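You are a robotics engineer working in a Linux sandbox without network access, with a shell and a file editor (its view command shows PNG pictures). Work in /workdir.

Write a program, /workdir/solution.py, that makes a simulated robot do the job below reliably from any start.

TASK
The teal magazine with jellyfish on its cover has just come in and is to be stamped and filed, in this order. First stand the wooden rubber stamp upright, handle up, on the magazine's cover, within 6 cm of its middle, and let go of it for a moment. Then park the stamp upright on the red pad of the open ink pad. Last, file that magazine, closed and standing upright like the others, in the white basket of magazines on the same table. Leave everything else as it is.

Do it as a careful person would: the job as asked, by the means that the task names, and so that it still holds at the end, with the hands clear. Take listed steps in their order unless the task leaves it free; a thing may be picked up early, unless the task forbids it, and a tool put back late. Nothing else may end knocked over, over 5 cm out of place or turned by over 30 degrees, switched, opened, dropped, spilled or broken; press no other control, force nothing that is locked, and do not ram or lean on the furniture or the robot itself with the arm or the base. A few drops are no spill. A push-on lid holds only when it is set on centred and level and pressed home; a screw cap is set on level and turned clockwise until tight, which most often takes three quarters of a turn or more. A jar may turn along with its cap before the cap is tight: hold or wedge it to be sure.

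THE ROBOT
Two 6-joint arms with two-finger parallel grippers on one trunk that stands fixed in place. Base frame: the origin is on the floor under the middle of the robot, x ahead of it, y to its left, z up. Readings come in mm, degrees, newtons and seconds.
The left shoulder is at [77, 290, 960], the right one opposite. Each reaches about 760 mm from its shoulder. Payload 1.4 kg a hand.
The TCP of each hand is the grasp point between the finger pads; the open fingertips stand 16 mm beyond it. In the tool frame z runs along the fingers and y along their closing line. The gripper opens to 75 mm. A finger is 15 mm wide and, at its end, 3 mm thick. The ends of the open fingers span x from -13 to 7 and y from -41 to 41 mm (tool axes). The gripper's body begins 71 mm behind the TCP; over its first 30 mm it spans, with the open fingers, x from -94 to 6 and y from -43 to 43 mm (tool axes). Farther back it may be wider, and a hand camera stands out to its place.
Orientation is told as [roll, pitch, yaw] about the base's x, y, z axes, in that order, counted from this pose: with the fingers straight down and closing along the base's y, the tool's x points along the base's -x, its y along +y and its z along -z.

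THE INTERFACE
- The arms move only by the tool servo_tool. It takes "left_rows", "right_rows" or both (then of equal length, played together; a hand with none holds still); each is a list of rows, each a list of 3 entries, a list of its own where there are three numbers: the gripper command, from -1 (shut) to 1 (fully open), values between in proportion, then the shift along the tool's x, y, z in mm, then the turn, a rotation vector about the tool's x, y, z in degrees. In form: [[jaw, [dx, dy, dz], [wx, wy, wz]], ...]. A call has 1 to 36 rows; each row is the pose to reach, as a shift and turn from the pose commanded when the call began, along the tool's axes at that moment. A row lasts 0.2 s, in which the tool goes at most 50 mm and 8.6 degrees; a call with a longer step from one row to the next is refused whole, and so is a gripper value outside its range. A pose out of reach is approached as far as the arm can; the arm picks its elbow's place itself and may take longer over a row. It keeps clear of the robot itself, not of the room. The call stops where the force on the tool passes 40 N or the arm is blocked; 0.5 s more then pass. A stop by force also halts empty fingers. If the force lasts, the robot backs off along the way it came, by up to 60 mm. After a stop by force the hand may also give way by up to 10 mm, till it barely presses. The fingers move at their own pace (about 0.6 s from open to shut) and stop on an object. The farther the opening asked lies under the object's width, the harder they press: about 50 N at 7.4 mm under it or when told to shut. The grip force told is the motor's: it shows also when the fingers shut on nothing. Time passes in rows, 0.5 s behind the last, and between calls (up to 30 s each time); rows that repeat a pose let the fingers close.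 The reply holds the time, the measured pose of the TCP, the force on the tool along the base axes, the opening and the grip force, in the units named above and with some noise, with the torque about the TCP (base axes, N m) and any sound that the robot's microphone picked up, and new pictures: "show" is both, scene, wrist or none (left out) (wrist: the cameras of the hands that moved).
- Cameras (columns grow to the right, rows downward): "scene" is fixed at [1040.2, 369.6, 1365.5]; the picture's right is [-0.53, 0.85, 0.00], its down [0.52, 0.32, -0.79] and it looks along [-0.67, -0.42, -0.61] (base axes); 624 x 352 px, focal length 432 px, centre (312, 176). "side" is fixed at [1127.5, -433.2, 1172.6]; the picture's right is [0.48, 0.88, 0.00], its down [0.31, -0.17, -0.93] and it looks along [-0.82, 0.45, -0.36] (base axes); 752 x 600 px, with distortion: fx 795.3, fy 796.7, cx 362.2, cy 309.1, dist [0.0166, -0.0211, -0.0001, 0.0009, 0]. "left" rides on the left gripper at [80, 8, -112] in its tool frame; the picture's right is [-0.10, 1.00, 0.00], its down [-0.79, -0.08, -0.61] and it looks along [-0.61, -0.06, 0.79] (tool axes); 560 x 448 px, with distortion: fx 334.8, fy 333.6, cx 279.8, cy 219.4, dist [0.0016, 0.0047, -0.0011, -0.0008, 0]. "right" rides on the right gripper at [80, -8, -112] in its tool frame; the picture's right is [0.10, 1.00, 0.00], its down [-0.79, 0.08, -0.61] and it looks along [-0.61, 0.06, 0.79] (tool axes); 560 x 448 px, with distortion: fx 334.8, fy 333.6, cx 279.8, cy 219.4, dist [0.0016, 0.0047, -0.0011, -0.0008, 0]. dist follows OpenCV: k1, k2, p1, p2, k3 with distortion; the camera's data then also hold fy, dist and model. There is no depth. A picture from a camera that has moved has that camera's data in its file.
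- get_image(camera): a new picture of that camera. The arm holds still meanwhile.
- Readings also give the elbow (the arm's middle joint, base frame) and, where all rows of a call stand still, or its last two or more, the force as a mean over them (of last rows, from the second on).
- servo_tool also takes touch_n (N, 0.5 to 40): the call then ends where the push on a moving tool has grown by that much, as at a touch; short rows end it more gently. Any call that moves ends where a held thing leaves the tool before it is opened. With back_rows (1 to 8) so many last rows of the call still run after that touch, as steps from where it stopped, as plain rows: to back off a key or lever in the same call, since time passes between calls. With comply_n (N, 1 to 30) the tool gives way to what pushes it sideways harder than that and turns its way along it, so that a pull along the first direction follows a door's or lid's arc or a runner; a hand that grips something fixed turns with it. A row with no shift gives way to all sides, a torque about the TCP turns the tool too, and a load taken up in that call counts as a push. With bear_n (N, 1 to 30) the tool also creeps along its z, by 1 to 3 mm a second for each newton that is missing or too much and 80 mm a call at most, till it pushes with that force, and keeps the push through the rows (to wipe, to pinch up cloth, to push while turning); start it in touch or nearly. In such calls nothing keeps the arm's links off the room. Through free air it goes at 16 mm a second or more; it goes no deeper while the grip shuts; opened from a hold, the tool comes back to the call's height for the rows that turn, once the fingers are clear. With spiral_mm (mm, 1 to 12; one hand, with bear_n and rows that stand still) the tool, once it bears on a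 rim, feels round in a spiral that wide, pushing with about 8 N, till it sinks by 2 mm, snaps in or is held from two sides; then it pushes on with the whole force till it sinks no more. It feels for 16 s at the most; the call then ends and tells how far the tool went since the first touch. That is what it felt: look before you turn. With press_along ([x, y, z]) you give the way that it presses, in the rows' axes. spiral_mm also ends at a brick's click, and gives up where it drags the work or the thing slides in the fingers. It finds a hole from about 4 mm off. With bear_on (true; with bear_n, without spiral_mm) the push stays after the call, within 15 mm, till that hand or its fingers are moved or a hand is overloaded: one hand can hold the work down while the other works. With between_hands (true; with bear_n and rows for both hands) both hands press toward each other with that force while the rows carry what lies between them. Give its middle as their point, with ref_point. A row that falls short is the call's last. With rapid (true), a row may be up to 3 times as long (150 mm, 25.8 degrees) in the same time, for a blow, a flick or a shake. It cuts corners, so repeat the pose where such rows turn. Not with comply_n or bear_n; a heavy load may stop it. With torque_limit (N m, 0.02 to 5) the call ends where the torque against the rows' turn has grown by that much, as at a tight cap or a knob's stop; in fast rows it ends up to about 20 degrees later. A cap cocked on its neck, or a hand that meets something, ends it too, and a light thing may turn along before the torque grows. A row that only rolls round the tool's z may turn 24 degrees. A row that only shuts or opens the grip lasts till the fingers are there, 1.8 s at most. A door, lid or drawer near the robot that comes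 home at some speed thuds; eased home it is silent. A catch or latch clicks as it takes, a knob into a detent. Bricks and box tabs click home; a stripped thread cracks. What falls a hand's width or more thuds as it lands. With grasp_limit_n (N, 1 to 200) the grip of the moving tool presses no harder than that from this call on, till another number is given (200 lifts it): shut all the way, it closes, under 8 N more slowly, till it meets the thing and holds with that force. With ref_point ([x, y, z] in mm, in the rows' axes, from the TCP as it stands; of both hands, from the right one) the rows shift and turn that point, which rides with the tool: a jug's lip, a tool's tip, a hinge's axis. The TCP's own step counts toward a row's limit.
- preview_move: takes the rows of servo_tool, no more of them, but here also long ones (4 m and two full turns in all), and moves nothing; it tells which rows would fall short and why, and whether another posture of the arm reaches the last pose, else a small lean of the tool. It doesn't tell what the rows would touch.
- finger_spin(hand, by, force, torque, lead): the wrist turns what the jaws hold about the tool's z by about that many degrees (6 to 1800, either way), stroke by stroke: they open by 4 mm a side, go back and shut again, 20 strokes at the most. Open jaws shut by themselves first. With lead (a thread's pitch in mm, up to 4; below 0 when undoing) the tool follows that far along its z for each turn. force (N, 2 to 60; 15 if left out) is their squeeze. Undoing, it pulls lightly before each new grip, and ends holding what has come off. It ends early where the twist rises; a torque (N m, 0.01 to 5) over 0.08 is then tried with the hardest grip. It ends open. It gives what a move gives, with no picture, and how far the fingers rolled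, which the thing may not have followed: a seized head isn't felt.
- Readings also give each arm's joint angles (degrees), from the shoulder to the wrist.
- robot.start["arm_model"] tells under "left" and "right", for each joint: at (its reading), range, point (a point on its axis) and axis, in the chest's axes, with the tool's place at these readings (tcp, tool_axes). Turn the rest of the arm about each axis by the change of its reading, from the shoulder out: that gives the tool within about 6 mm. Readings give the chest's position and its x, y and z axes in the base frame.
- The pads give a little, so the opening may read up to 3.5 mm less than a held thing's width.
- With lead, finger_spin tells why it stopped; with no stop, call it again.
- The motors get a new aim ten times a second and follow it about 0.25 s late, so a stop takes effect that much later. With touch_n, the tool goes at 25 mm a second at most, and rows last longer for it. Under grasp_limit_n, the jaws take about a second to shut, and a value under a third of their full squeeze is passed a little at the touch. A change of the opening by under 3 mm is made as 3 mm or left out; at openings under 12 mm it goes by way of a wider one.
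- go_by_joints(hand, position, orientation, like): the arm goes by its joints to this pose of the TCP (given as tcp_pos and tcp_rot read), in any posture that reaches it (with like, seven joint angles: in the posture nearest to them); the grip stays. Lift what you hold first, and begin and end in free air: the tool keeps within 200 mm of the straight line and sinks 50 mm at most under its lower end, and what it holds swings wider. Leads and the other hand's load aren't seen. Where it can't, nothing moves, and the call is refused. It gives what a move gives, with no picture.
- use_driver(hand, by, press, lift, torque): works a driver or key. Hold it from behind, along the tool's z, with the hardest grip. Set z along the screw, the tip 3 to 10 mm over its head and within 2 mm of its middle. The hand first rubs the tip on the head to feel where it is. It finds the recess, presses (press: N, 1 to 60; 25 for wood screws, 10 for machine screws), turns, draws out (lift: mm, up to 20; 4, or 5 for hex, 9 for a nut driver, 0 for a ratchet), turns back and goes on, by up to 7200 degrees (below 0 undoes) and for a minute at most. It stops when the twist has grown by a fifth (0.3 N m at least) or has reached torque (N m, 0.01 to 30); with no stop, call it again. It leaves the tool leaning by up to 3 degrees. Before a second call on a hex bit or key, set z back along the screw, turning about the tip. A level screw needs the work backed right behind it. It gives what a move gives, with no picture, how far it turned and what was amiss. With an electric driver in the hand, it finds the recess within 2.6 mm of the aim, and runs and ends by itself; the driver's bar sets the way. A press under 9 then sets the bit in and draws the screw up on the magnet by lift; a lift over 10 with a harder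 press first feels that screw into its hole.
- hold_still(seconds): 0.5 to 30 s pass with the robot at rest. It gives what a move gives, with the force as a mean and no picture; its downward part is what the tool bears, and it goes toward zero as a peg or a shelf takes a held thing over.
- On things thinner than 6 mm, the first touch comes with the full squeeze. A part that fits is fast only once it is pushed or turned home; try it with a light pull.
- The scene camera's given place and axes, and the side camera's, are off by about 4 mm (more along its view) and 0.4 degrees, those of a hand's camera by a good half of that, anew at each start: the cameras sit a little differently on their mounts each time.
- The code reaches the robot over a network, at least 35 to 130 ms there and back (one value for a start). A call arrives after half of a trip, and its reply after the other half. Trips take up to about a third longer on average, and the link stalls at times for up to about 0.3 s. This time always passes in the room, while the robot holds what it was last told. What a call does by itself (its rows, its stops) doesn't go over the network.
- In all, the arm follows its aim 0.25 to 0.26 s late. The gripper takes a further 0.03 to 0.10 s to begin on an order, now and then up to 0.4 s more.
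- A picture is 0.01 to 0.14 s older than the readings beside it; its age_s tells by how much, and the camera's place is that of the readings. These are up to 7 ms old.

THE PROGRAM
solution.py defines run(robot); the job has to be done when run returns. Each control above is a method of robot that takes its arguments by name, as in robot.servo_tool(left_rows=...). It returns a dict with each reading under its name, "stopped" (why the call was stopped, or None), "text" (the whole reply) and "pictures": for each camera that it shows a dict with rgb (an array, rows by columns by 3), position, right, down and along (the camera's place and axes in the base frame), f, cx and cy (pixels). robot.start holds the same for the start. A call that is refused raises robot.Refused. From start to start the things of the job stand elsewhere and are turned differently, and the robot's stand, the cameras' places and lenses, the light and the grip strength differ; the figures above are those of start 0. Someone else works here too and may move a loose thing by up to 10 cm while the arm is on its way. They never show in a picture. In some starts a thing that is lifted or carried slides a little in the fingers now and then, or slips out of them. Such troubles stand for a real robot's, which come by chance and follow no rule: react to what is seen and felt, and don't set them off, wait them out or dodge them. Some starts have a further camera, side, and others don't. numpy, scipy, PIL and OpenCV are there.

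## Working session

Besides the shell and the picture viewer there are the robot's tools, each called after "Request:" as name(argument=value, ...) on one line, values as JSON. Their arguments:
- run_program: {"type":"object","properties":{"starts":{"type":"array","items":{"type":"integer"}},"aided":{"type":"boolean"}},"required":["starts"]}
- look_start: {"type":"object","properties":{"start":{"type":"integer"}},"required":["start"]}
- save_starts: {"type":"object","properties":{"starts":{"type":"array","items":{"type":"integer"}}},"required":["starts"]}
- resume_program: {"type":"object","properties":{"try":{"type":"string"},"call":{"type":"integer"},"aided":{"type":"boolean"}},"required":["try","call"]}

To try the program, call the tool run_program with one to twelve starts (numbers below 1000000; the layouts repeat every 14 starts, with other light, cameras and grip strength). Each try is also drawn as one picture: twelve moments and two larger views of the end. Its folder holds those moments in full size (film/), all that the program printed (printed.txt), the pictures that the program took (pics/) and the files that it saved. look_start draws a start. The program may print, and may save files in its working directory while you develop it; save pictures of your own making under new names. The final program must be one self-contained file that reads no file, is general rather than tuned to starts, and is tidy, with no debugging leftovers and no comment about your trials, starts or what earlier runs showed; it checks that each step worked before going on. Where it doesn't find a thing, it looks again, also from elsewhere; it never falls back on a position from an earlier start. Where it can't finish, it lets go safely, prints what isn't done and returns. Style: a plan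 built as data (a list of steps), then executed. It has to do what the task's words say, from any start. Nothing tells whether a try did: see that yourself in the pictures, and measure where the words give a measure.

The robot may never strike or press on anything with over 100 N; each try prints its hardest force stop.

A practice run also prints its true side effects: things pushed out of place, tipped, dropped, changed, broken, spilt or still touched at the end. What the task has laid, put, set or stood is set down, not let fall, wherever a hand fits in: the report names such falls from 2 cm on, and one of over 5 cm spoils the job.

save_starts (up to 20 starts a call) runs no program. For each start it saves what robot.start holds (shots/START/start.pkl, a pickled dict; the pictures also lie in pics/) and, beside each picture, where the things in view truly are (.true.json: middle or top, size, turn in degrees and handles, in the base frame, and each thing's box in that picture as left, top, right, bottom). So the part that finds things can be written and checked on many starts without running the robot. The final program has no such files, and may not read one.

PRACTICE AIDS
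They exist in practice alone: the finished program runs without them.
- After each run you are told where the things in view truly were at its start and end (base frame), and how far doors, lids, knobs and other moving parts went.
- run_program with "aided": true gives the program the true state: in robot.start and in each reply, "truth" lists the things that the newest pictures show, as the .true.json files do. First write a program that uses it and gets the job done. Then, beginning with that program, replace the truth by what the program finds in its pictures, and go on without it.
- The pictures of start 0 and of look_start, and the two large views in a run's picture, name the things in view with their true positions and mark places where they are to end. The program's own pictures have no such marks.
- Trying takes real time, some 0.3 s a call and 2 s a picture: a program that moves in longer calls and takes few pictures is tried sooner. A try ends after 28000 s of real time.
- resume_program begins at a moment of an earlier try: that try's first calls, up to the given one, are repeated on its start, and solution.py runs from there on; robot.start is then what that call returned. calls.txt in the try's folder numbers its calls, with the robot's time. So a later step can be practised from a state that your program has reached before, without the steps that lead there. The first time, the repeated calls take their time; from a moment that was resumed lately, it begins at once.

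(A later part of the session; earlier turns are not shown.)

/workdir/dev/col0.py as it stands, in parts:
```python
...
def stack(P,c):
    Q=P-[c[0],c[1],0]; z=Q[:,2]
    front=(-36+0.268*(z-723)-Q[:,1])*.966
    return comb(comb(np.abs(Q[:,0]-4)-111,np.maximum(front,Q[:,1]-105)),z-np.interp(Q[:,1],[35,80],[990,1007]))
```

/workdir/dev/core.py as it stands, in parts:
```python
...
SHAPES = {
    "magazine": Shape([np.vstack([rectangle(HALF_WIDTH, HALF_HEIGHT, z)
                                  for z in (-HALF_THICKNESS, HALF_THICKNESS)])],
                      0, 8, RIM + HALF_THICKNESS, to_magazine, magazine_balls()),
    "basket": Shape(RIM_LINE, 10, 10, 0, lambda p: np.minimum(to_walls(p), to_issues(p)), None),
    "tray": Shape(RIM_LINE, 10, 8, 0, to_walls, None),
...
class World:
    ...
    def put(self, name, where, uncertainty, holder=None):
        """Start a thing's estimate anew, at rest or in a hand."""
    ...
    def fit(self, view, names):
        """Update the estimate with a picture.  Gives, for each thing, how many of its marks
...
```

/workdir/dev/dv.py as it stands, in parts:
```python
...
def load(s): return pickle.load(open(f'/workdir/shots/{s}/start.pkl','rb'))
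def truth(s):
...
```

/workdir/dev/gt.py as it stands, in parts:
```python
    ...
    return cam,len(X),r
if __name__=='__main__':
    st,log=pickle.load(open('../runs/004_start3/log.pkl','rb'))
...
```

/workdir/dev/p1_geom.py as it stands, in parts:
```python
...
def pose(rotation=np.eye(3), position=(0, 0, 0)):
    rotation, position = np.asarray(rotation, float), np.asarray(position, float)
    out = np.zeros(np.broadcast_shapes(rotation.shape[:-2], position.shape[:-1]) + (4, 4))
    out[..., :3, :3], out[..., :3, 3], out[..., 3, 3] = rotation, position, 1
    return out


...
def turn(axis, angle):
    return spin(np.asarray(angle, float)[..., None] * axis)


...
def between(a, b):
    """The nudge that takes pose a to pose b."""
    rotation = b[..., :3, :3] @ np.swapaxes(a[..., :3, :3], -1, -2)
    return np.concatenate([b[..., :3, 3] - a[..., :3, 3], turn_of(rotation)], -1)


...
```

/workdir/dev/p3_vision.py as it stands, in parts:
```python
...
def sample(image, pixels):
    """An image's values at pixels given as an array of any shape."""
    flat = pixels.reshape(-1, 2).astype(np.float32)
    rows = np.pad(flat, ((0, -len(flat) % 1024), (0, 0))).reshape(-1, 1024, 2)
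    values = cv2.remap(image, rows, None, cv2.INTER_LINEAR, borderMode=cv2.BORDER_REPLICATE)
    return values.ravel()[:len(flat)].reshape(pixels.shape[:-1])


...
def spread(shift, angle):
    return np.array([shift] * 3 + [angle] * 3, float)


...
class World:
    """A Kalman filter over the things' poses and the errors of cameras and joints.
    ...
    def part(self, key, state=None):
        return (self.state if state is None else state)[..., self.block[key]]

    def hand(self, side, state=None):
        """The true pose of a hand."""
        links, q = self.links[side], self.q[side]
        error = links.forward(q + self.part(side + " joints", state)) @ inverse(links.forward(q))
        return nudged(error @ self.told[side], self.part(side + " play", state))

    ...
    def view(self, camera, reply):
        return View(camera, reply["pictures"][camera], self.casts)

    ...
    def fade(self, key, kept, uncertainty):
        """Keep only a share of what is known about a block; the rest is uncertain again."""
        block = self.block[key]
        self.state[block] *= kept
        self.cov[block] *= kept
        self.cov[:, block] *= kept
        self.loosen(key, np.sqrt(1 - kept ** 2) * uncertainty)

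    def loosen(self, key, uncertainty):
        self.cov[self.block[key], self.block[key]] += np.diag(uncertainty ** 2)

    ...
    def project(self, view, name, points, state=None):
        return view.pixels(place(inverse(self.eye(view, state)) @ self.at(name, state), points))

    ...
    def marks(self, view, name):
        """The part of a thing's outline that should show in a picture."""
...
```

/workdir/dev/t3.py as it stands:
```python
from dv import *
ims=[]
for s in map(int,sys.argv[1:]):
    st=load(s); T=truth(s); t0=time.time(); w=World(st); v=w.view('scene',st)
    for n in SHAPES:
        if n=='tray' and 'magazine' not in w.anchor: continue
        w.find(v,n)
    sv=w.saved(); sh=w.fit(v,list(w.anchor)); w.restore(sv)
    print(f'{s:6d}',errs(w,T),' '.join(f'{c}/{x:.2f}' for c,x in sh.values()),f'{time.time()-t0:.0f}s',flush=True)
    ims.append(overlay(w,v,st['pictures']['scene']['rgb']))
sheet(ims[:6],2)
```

View /workdir/view/a.png

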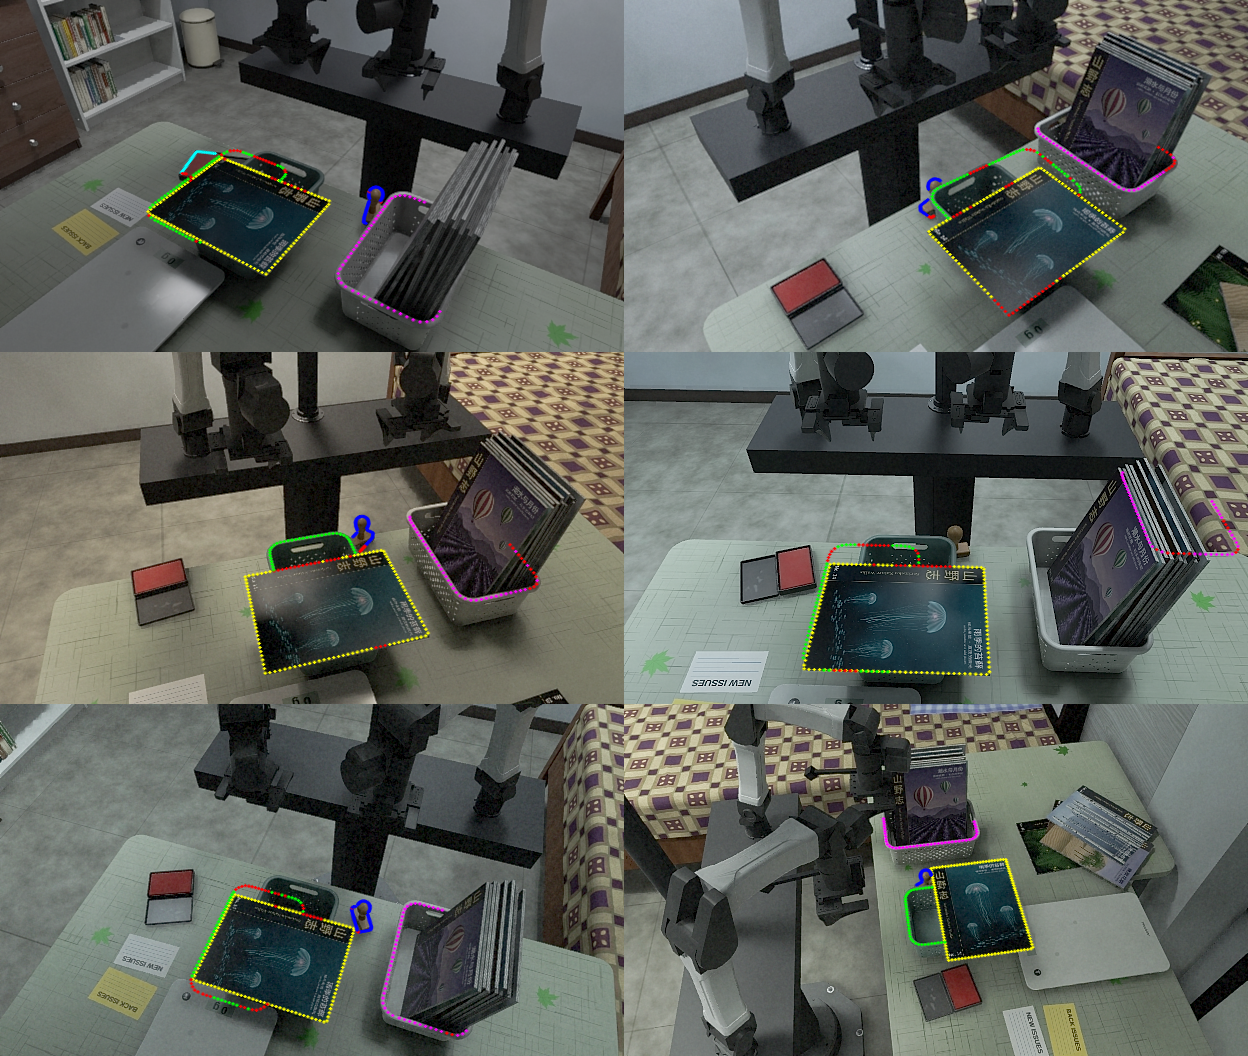

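```bash
cd /workdir/dev
cat > t4.py <<'E'
from dv import *
np.set_printoptions(precision=2,suppress=True,linewidth=190)
out={}
def true_world(st,T):
    w=World(st); w.fade('table',0,np.array([0.1]))
    for n,t in T.items(): w.put(n,pose(turn(Z,t[3]),t[:3]),spread(0.3,0.1))
    return w
if __name__=='__main__':
  for s in list(range(28)):
    st=load(s); T=truth(s); w=true_world(st,T)
    for cam in ('scene','left','right'):
        v=w.view(cam,st)
        if cam=='scene': w.loosen('scene',spread(6,0.2))
        sh=w.fit(v,list(T)); 
        print(s,cam,' '.join(f'{n[:3]} {c}/{x:.2f}' for n,(c,x) in sh.items()),(w.part('scene') if cam=='scene' else between(w.told[cam],w.hand(cam))).round(1)) if s<14 else 0
        rgb=st['pictures'][cam]['rgb']; logs=np.log(cv2.GaussianBlur(rgb.astype(np.float32),(0,0),0.7)+10)-w.casts[cam].astype(np.float32)
        for n in T:
            m=w.marks(v,n)
            if not len(m.points): continue
            px=w.project(v,n,m.points); d=np.maximum(1.5,(8 if SHAPES[n].tube else 1)*m.scale)[:,None]*m.normals
            out.setdefault((n,cam=='scene'),[]).append(np.stack([np.stack([sample(np.ascontiguousarray(logs[...,c]),px+k*d) for c in range(3)],-1) for k in (-1,0,1)],1))
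  pickle.dump(out,open('prof.pkl','wb'))
  for (n,sc),L in sorted(out.items()):
    A=np.vstack(L); r,g,b=np.moveaxis(A,-1,0); print(n,'scene' if sc else 'hand',len(A))
    for nm,F in (('b',b),('b-r',b-r),('r+b-2g',r+b-2*g),('r-g',r-g),('g-b',g-b)):
        P=lambda x:np.percentile(x,[10,50,90])
        if SHAPES[n].tube and nm in('b','b-r','r+b-2g'): print('   ',nm,'centre',P(F[:,1]),'c-in',P(F[:,1]-F[:,0]),'c-out',P(F[:,1]-F[:,2]))
        if not SHAPES[n].tube and nm in (('b','b-r') if n=='magazine' else ('r-g','g-b')): print('   ',nm,'in',P(F[:,0]),'out',P(F[:,2]),'in-out',P(F[:,0]-F[:,2]))
E
export OPENBLAS_NUM_THREADS=1; python3 t4.py
```

```text
0 scene sta 63/0.63 mag 121/0.55 pad 38/0.79 tra 35/0.46 bas 49/0.88 [ 4.7  4.4 -8.   0.  -0.2  0.2]
0 left sta 77/0.77 mag 78/0.82 pad 0/0.00 tra 28/0.64 bas 45/0.64 [-4.2  1.7  8.8 -0.4  0.8  8.2]
0 right sta 96/0.53 mag 74/0.54 pad 61/0.49 tra 24/0.58 bas 17/0.82 [-1.2 -0.9 -0.9 -0.7 -2.8  1. ]
1 scene sta 54/0.81 mag 121/0.61 pad 61/0.41 tra 35/0.37 bas 51/0.88 [-0.2 -0.2  2.5 -0.4  0.2 -0.4]Traceback (most recent call last):
  File "/workdir/dev/t4.py", line 14, in <module>
    sh=w.fit(v,list(T));
  File "/workdir/dev/core.py", line 615, in fit
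    self.search(view, names)
    ~~~~~~~~~~~^^^^^^^^^^^^^
  File "/workdir/dev/core.py", line 588, in search
    score += np.sum(self.coarse_score(view, m, moved, blur) * view.holds(moved), 1)
                    ~~~~~~~~~~~~~~~~~^^^^^^^^^^^^^^^^^^^^^^
  File "/workdir/dev/core.py", line 566, in coarse_score
    return np.clip(contrast(image, pixels, reach, tube), -0.1, 0.3 if tube else 0.6)
                   ~~~~~~~~^^^^^^^^^^^^^^^^^^^^^^^^^^^^
  File "/workdir/dev/core.py", line 348, in contrast
    inner, outer = sample(image, pixels - reach), sample(image, pixels + reach)
                   ~~~~~~^^^^^^^^^^^^^^^^^^^^^^^
  File "/workdir/dev/core.py", line 342, in sample
    values = cv2.remap(image, rows, None, cv2.INTER_LINEAR, borderMode=cv2.BORDER_REPLICATE)
cv2.error: OpenCV(4.12.0) /io/opencv/modules/imgproc/src/imgwarp.cpp:1703: error: (-215:Assertion failed) !_map1.empty() in function 'remap'
```

```bash
cd /workdir; ls -la dev; cat dev/p1_geom.py; cat dev/p2_things.py
```

```text
total 440
drwxr-xr-x 3 agent agent   4096 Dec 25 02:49 .
drwxr-xr-x 8 agent agent   4096 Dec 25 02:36 ..
-rw-r--r-- 1 agent agent 259424 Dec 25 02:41 T.npy
drwxr-xr-x 2 agent agent   4096 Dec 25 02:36 __pycache__
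-rw-r--r-- 1 agent agent     43 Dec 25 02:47 build.sh
-rw-r--r-- 1 agent agent   1572 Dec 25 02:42 col0.py
-rw-r--r-- 1 agent agent  34804 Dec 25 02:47 core.py
-rw-r--r-- 1 agent agent   2067 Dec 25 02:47 dv.py
-rw-r--r-- 1 agent agent    970 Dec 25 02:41 fitq.py
-rw-r--r-- 1 agent agent   3962 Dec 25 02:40 gt.py
-rw-r--r-- 1 agent agent  47177 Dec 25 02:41 gt3.pkl
-rw-r--r-- 1 agent agent   1801 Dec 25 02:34 kin.py
-rw-r--r-- 1 agent agent   9030 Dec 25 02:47 p1_geom.py
-rw-r--r-- 1 agent agent   3389 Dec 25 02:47 p2_things.py
-rw-r--r-- 1 agent agent  22385 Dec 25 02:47 p3_vision.py
-rw-r--r-- 1 agent agent    844 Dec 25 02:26 summ.py
-rw-r--r-- 1 agent agent    621 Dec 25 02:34 t1.py
-rw-r--r-- 1 agent agent   1481 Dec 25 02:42 t2.py
-rw-r--r-- 1 agent agent    489 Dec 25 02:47 t3.py
-rw-r--r-- 1 agent agent   1791 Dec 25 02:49 t4.py
-rw-r--r-- 1 agent agent   1152 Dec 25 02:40 vis0.py
"""Stamp the jellyfish magazine, park the stamp on the ink pad, file the magazine.

One estimate holds the poses of the things and the errors of the cameras and of
the arms' joints; each picture refines it by fitting the things' outlines.
Grasps and paths are chosen by their clearance in that estimate.  The job is
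the list PLAN at the end of the file.  Lengths are in mm, angles in degrees.
"""
import itertools
from collections import namedtuple

import cv2
import numpy as np
from scipy.spatial.transform import Rotation

X, Y, Z = np.eye(3)
DOWN = np.diag([-1.0, 1.0, -1.0])       # the tool's axes at orientation [0, 0, 0]
SIDES = ("left", "right")


class Trouble(Exception):
    """A step can't go on the way it began."""


# ---------------------------------------------------------------- geometry
# Poses are 4 x 4 matrices; the helpers also take stacks of them.

def pose(rotation=np.eye(3), position=(0, 0, 0)):
    rotation, position = np.asarray(rotation, float), np.asarray(position, float)
    out = np.zeros(np.broadcast_shapes(rotation.shape[:-2], position.shape[:-1]) + (4, 4))
    out[..., :3, :3], out[..., :3, 3], out[..., 3, 3] = rotation, position, 1
    return out


def spin(vector):
    """The rotation matrix of a rotation vector."""
    vector = np.asarray(vector, float)
    flat = Rotation.from_rotvec(vector.reshape(-1, 3), degrees=True).as_matrix()
    return flat.reshape(vector.shape + (3,))


def turn(axis, angle):
    return spin(np.asarray(angle, float)[..., None] * axis)


def turn_of(rotation):
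    """The rotation vector of a rotation matrix."""
    flat = Rotation.from_matrix(rotation.reshape(-1, 3, 3)).as_rotvec(degrees=True)
    return flat.reshape(rotation.shape[:-1])


def inverse(a):
    back = np.swapaxes(a[..., :3, :3], -1, -2)
    return pose(back, -(back @ a[..., :3, 3:])[..., 0])


def place(a, points):
    """Points given in the frame a, in the frame that a is given in."""
    return points @ np.swapaxes(a[..., :3, :3], -1, -2) + a[..., None, :3, 3]


def shifted(a, by):
    return pose(a[..., :3, :3], a[..., :3, 3] + by)


def nudged(a, by):
    """The pose shifted by by[:3] and turned about its own origin by by[3:]."""
    return pose(spin(by[..., 3:]) @ a[..., :3, :3], a[..., :3, 3] + by[..., :3])


def between(a, b):
    """The nudge that takes pose a to pose b."""
    rotation = b[..., :3, :3] @ np.swapaxes(a[..., :3, :3], -1, -2)
    return np.concatenate([b[..., :3, 3] - a[..., :3, 3], turn_of(rotation)], -1)


def norm(v):
    return np.linalg.norm(v, axis=-1)


def unit(v):
    return v / np.maximum(norm(v), 1e-9)[..., None]


def heading(v):
    return np.degrees(np.arctan2(v[..., 1], v[..., 0]))


def lean(a):
    """How far a pose's z axis is from straight up."""
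    return np.degrees(np.arccos(np.clip(a[..., 2, 2], -1, 1)))


def wrapped(angle, period=360.0):
    return (angle + period / 2) % period - period / 2


def combinations(*choices):
    """Every combination of the choices, as one array for each of them."""
    return np.array(list(itertools.product(*choices)), float).T


def overlap(a, b):
    """The signed distance to where two shapes at right angles to each other overlap."""
    return np.hypot(np.maximum(a, 0), np.maximum(b, 0)) + np.minimum(np.maximum(a, b), 0)


def to_rectangle(p, half_x, half_y, corner=0.0):
    return overlap(abs(p[..., 0]) - half_x + corner, abs(p[..., 1]) - half_y + corner) - corner


def to_box(p, half_x, half_y, low, high):
    return overlap(to_rectangle(p, half_x, half_y), np.maximum(low - p[..., 2], p[..., 2] - high))


def rectangle(half_x, half_y, z, corner=0.0):
    """The vertices of a level rectangle, with rounded corners if asked."""
    steps = np.linspace(0, 90, 5) if corner else [45]
    return np.array([[sx * (half_x - corner), sy * (half_y - corner), z]
                     + corner * turn(Z, 90 * k + step) @ X
                     for k, (sx, sy) in enumerate([(1, 1), (-1, 1), (-1, -1), (1, -1)])
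                     for step in steps])


def circle(radius, z):
    return turn(Z, np.arange(0, 360, 22.5)) @ (radius * X) + z * Z


# ---------------------------------------------------------------- the robot's build

FULL_OPENING = 75.0
WRIST = np.array([-44.0, 0.0, -166.0])  # where the last two axes meet, in the tool frame


def hand_balls(opening):
    """Balls (x, y, z, radius) that fill the fingers, the body and the camera, in the tool frame."""
    balls, z = [], 13.5
    while z > -62:
        radius = np.interp(-z, [-13.5, 0, 60], [2.5, 3.3, 11.5])
        low = np.interp(-z, [-16, 0, 20, 40, 54], [-10, -19, -37, -62, -94]) + radius
        high = np.interp(-z, [-16, 65], [4.5, 8]) - radius
        for x in np.linspace(low, high, 2 + int((high - low) / (1.5 * radius))):
            balls += [(x, side * (opening / 2 + radius), z, radius) for side in (1, -1)]
        z -= 1.5 * radius
    balls += [(x, y, -79, 9) for x in np.linspace(-86, -2, 6) for y in np.linspace(-35, 35, 5)]
    balls += [(-44, 0, z, 31) for z in range(-100, -200, -18)] + [(-82, 0, -95, 14)]
    balls += [(x, 0, -122, 7) for x in range(-10, 80, 12)] + [(88, 0, -123, 22)]
    return np.array(balls, float)


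def carried(a, balls):
    """Balls given in the frame a, in the base frame."""
    centres = place(a, balls[:, :3])
    return np.concatenate([centres, np.broadcast_to(balls[:, 3:], centres.shape[:-1] + (1,))], -1)


class Linkage:
    """One arm's kinematics.  q is its six joint angles, or a stack of them."""

    def __init__(self, start, side):
        model = start["arm_model"][side]
        self.used = [i for i, axis in enumerate(model["axis"]) if any(axis)]
        chest = pose(np.transpose(start["chest axes"]), start["chest position"])
        self.rest = np.array(model["at"])[self.used]
        self.low, self.high = np.array(model["range"])[self.used].T
        self.points = place(chest, np.array(model["point"])[self.used])
        self.axes = unit(np.array(model["axis"])[self.used] @ chest[:3, :3].T)
        self.tool = chest @ pose(spin(turn_of(np.transpose(model["tool_axes"]))), model["tcp"])

    def chain(self, q):
        """The tool's pose, and a point on each joint's axis with the axis' direction."""
        frame, points, axes = pose(position=np.zeros(q.shape[:-1] + (3,))), [], []
        for i, (point, axis) in enumerate(zip(self.points, self.axes)):
            points.append(frame[..., :3, :3] @ point + frame[..., :3, 3])
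            axes.append(frame[..., :3, :3] @ axis)
            rotation = turn(axis, q[..., i] - self.rest[i])
            frame = frame @ pose(rotation, point - rotation @ point)
        return frame @ self.tool, np.stack(points, -2), np.stack(axes, -2)

    def forward(self, q):
        return self.chain(q)[0]

    def solve(self, target, seed=None):
        """Joint angles for the target poses, and whether they reach them."""
        if seed is None:
            wrist = place(target, WRIST[None])[..., 0, :]
            swing = heading(wrist - self.points[0]) - heading(self.points[3] - self.points[0])
            seed = np.zeros(target.shape[:-2] + (6,)) + [0, 25, 105, 10, 90, 0]
            seed[..., 0] = self.rest[0] + wrapped(swing) * self.axes[0, 2]
        q = np.broadcast_to(seed, target.shape[:-2] + (6,))
        weight = np.array([1, 1, 1, 3.5, 3.5, 3.5])
        for _ in range(30):
            tool, points, axes = self.chain(q)
            error = between(tool, target) * weight
            if np.all(norm(error) < 0.05):
                break
            swings = np.radians(np.cross(axes, tool[..., None, :3, 3] - points))
            rates = np.concatenate([swings, axes], -1) * weight
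            step = np.linalg.solve(rates @ np.swapaxes(rates, -1, -2) + 0.02 * np.eye(6),
                                   rates @ error[..., None])[..., 0]
            step /= np.maximum(1, abs(step).max(-1, keepdims=True) / 20)
            q = np.clip(q + step, self.low, self.high)
        return q, norm(error) < 0.5

    def margin(self, q):
        """How far the joints are from their limits, the elbow from being stretched."""
        room = np.minimum(q - self.low, self.high - q) - [0, 0, 0, 0, 10, 0]
        return np.minimum(room.min(-1), (q[..., 2] - 20) / 2)

    def balls(self, q):
        """Balls that fill the wrist and the forearm (the first 12), then the upper arm."""
        tool, points, axes = self.chain(q)
        shoulder, elbow, pitch = (points[..., i, :] for i in (1, 2, 3))
        wrist = place(tool, WRIST[None])[..., 0, :]
        out = unit(points[..., 4, :] - wrist)
        parts = [(wrist + out * d, 34) for d in (40, 62)] + [((pitch + wrist) / 2 + out * 45, 25)]
        parts += [(pitch + axes[..., 3, :] * d, 36) for d in (-15, 15)]
        parts += [(pitch + (elbow - pitch) * t, 33) for t in np.linspace(0.15, 1, 7)]
        parts += [(elbow + (shoulder - elbow) * t, 42) for t in np.linspace(0.15, 1, 7)]
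        return np.stack([np.concatenate([p, np.full(p.shape[:-1] + (1,), r)], -1)
                         for p, r in parts], -2)


# ---------------------------------------------------------------- the things
# The magazine's frame: origin in its middle, spine at -x, head at +y, cover at +z.
# The others' origins are in the middle of their feet; the basket's issues lean toward its +y.

TABLE = 720.0                           # the first guess of the table's height
HALF_WIDTH, HALF_HEIGHT, HALF_THICKNESS = 102.5, 137.5, 2.6
RIM, RIM_X, RIM_Y = 98.0, 135.5, 88.5   # both baskets
BASKET_FLOOR = 3.0
FRONT_FOOT, FRONT_LEAN = -37.0, 15.0    # the cover of the foremost filed issue
PAD_TOP, PAD_X, PAD_Y = 14.0, 48.0, 29.0
STAMP_X, STAMP_Y, STAMP_BLOCK, KNOB, KNOB_RADIUS = 31.0, 16.0, 17.0, 61.0, 15.0


def to_magazine(p):
    return to_box(p, HALF_WIDTH, HALF_HEIGHT, -HALF_THICKNESS, HALF_THICKNESS)


def to_walls(p):
    """The distance to a basket's tapering walls and its rolled rim."""
    z = p[..., 2]
    inset, half = np.interp(z, [0, 85, 90], [19, 9, 5]), np.interp(z, [85, 90], [2, 5])
    return overlap(abs(to_rectangle(p, RIM_X, RIM_Y, 35) + inset) - half, z - RIM)


def to_issues(p):
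    """The distance to the issues that stand in the basket."""
    y, z = p[..., 1], p[..., 2]
    slope = np.radians(FRONT_LEAN)
    front = (FRONT_FOOT - y) * np.cos(slope) + (z - BASKET_FLOOR) * np.sin(slope)
    back = y - 66 - 0.14 * z
    return overlap(overlap(abs(p[..., 0] - 4) - 110, np.maximum(front, back)),
                   z - np.interp(y, [35, 80], [271, 287]))


def to_stamp(p):
    z = p[..., 2]
    radius = np.interp(z, [33, 55, 69, 78], [8, KNOB_RADIUS, KNOB_RADIUS, 8])
    handle = overlap(norm(p[..., :2]) - radius, abs(z - 39) - 39)
    return np.minimum(to_box(p, STAMP_X, STAMP_Y, 0, STAMP_BLOCK), handle)


def stamp_parts():
    block = [rectangle(STAMP_X, STAMP_Y, z, 2.5) for z in (3, STAMP_BLOCK - 0.5)]
    neck = [circle(8, STAMP_BLOCK), circle(7, 33)]
    knob = [circle(r, z) for z, r in ((33, 7), (45, 10.7), (55, 14.1), (62, 15), (69, 13.5), (75, 8), (78, 1))]
    return [np.vstack(part) for part in (block, neck, knob)]


def stamp_balls():
    block = [(x, y, 6, 6) for x in np.linspace(-26, 26, 6) for y in (-11, 0, 11)]
    return np.array(block + [(0, 0, 22, 9), (0, 0, 38, 9), (0, 0, KNOB, KNOB_RADIUS + 1)], float)


def magazine_balls():
    x, y = combinations(np.linspace(-100, 100, 11), np.linspace(-135, 135, 15))
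    return np.stack([x, y, 0 * x, 0 * x + HALF_THICKNESS], -1)


# parts: convex pieces whose outline is sought; tube: that outline is a line this thick, not
# an edge; spacing: of the points along it; height: of the origin over the table; solid: the
# distance to it; balls: its shape when it is carried.
Shape = namedtuple("Shape", "parts tube spacing height solid balls")
RIM_LINE = [rectangle(RIM_X - 5, RIM_Y - 5, RIM - 5, 30)]
SHAPES = {
    "magazine": Shape([np.vstack([rectangle(HALF_WIDTH, HALF_HEIGHT, z)
                                  for z in (-HALF_THICKNESS, HALF_THICKNESS)])],
                      0, 8, RIM + HALF_THICKNESS, to_magazine, magazine_balls()),
    "basket": Shape(RIM_LINE, 10, 10, 0, lambda p: np.minimum(to_walls(p), to_issues(p)), None),
    "tray": Shape(RIM_LINE, 10, 8, 0, to_walls, None),
    "pad": Shape([rectangle(PAD_X, PAD_Y, PAD_TOP, 3)], 0, 5, 0,
                 lambda p: to_box(p, PAD_X + 7, PAD_Y + 7, 0, PAD_TOP), None),
    "stamp": Shape(stamp_parts(), 0, 3, 0, to_stamp, stamp_balls()),
}
```

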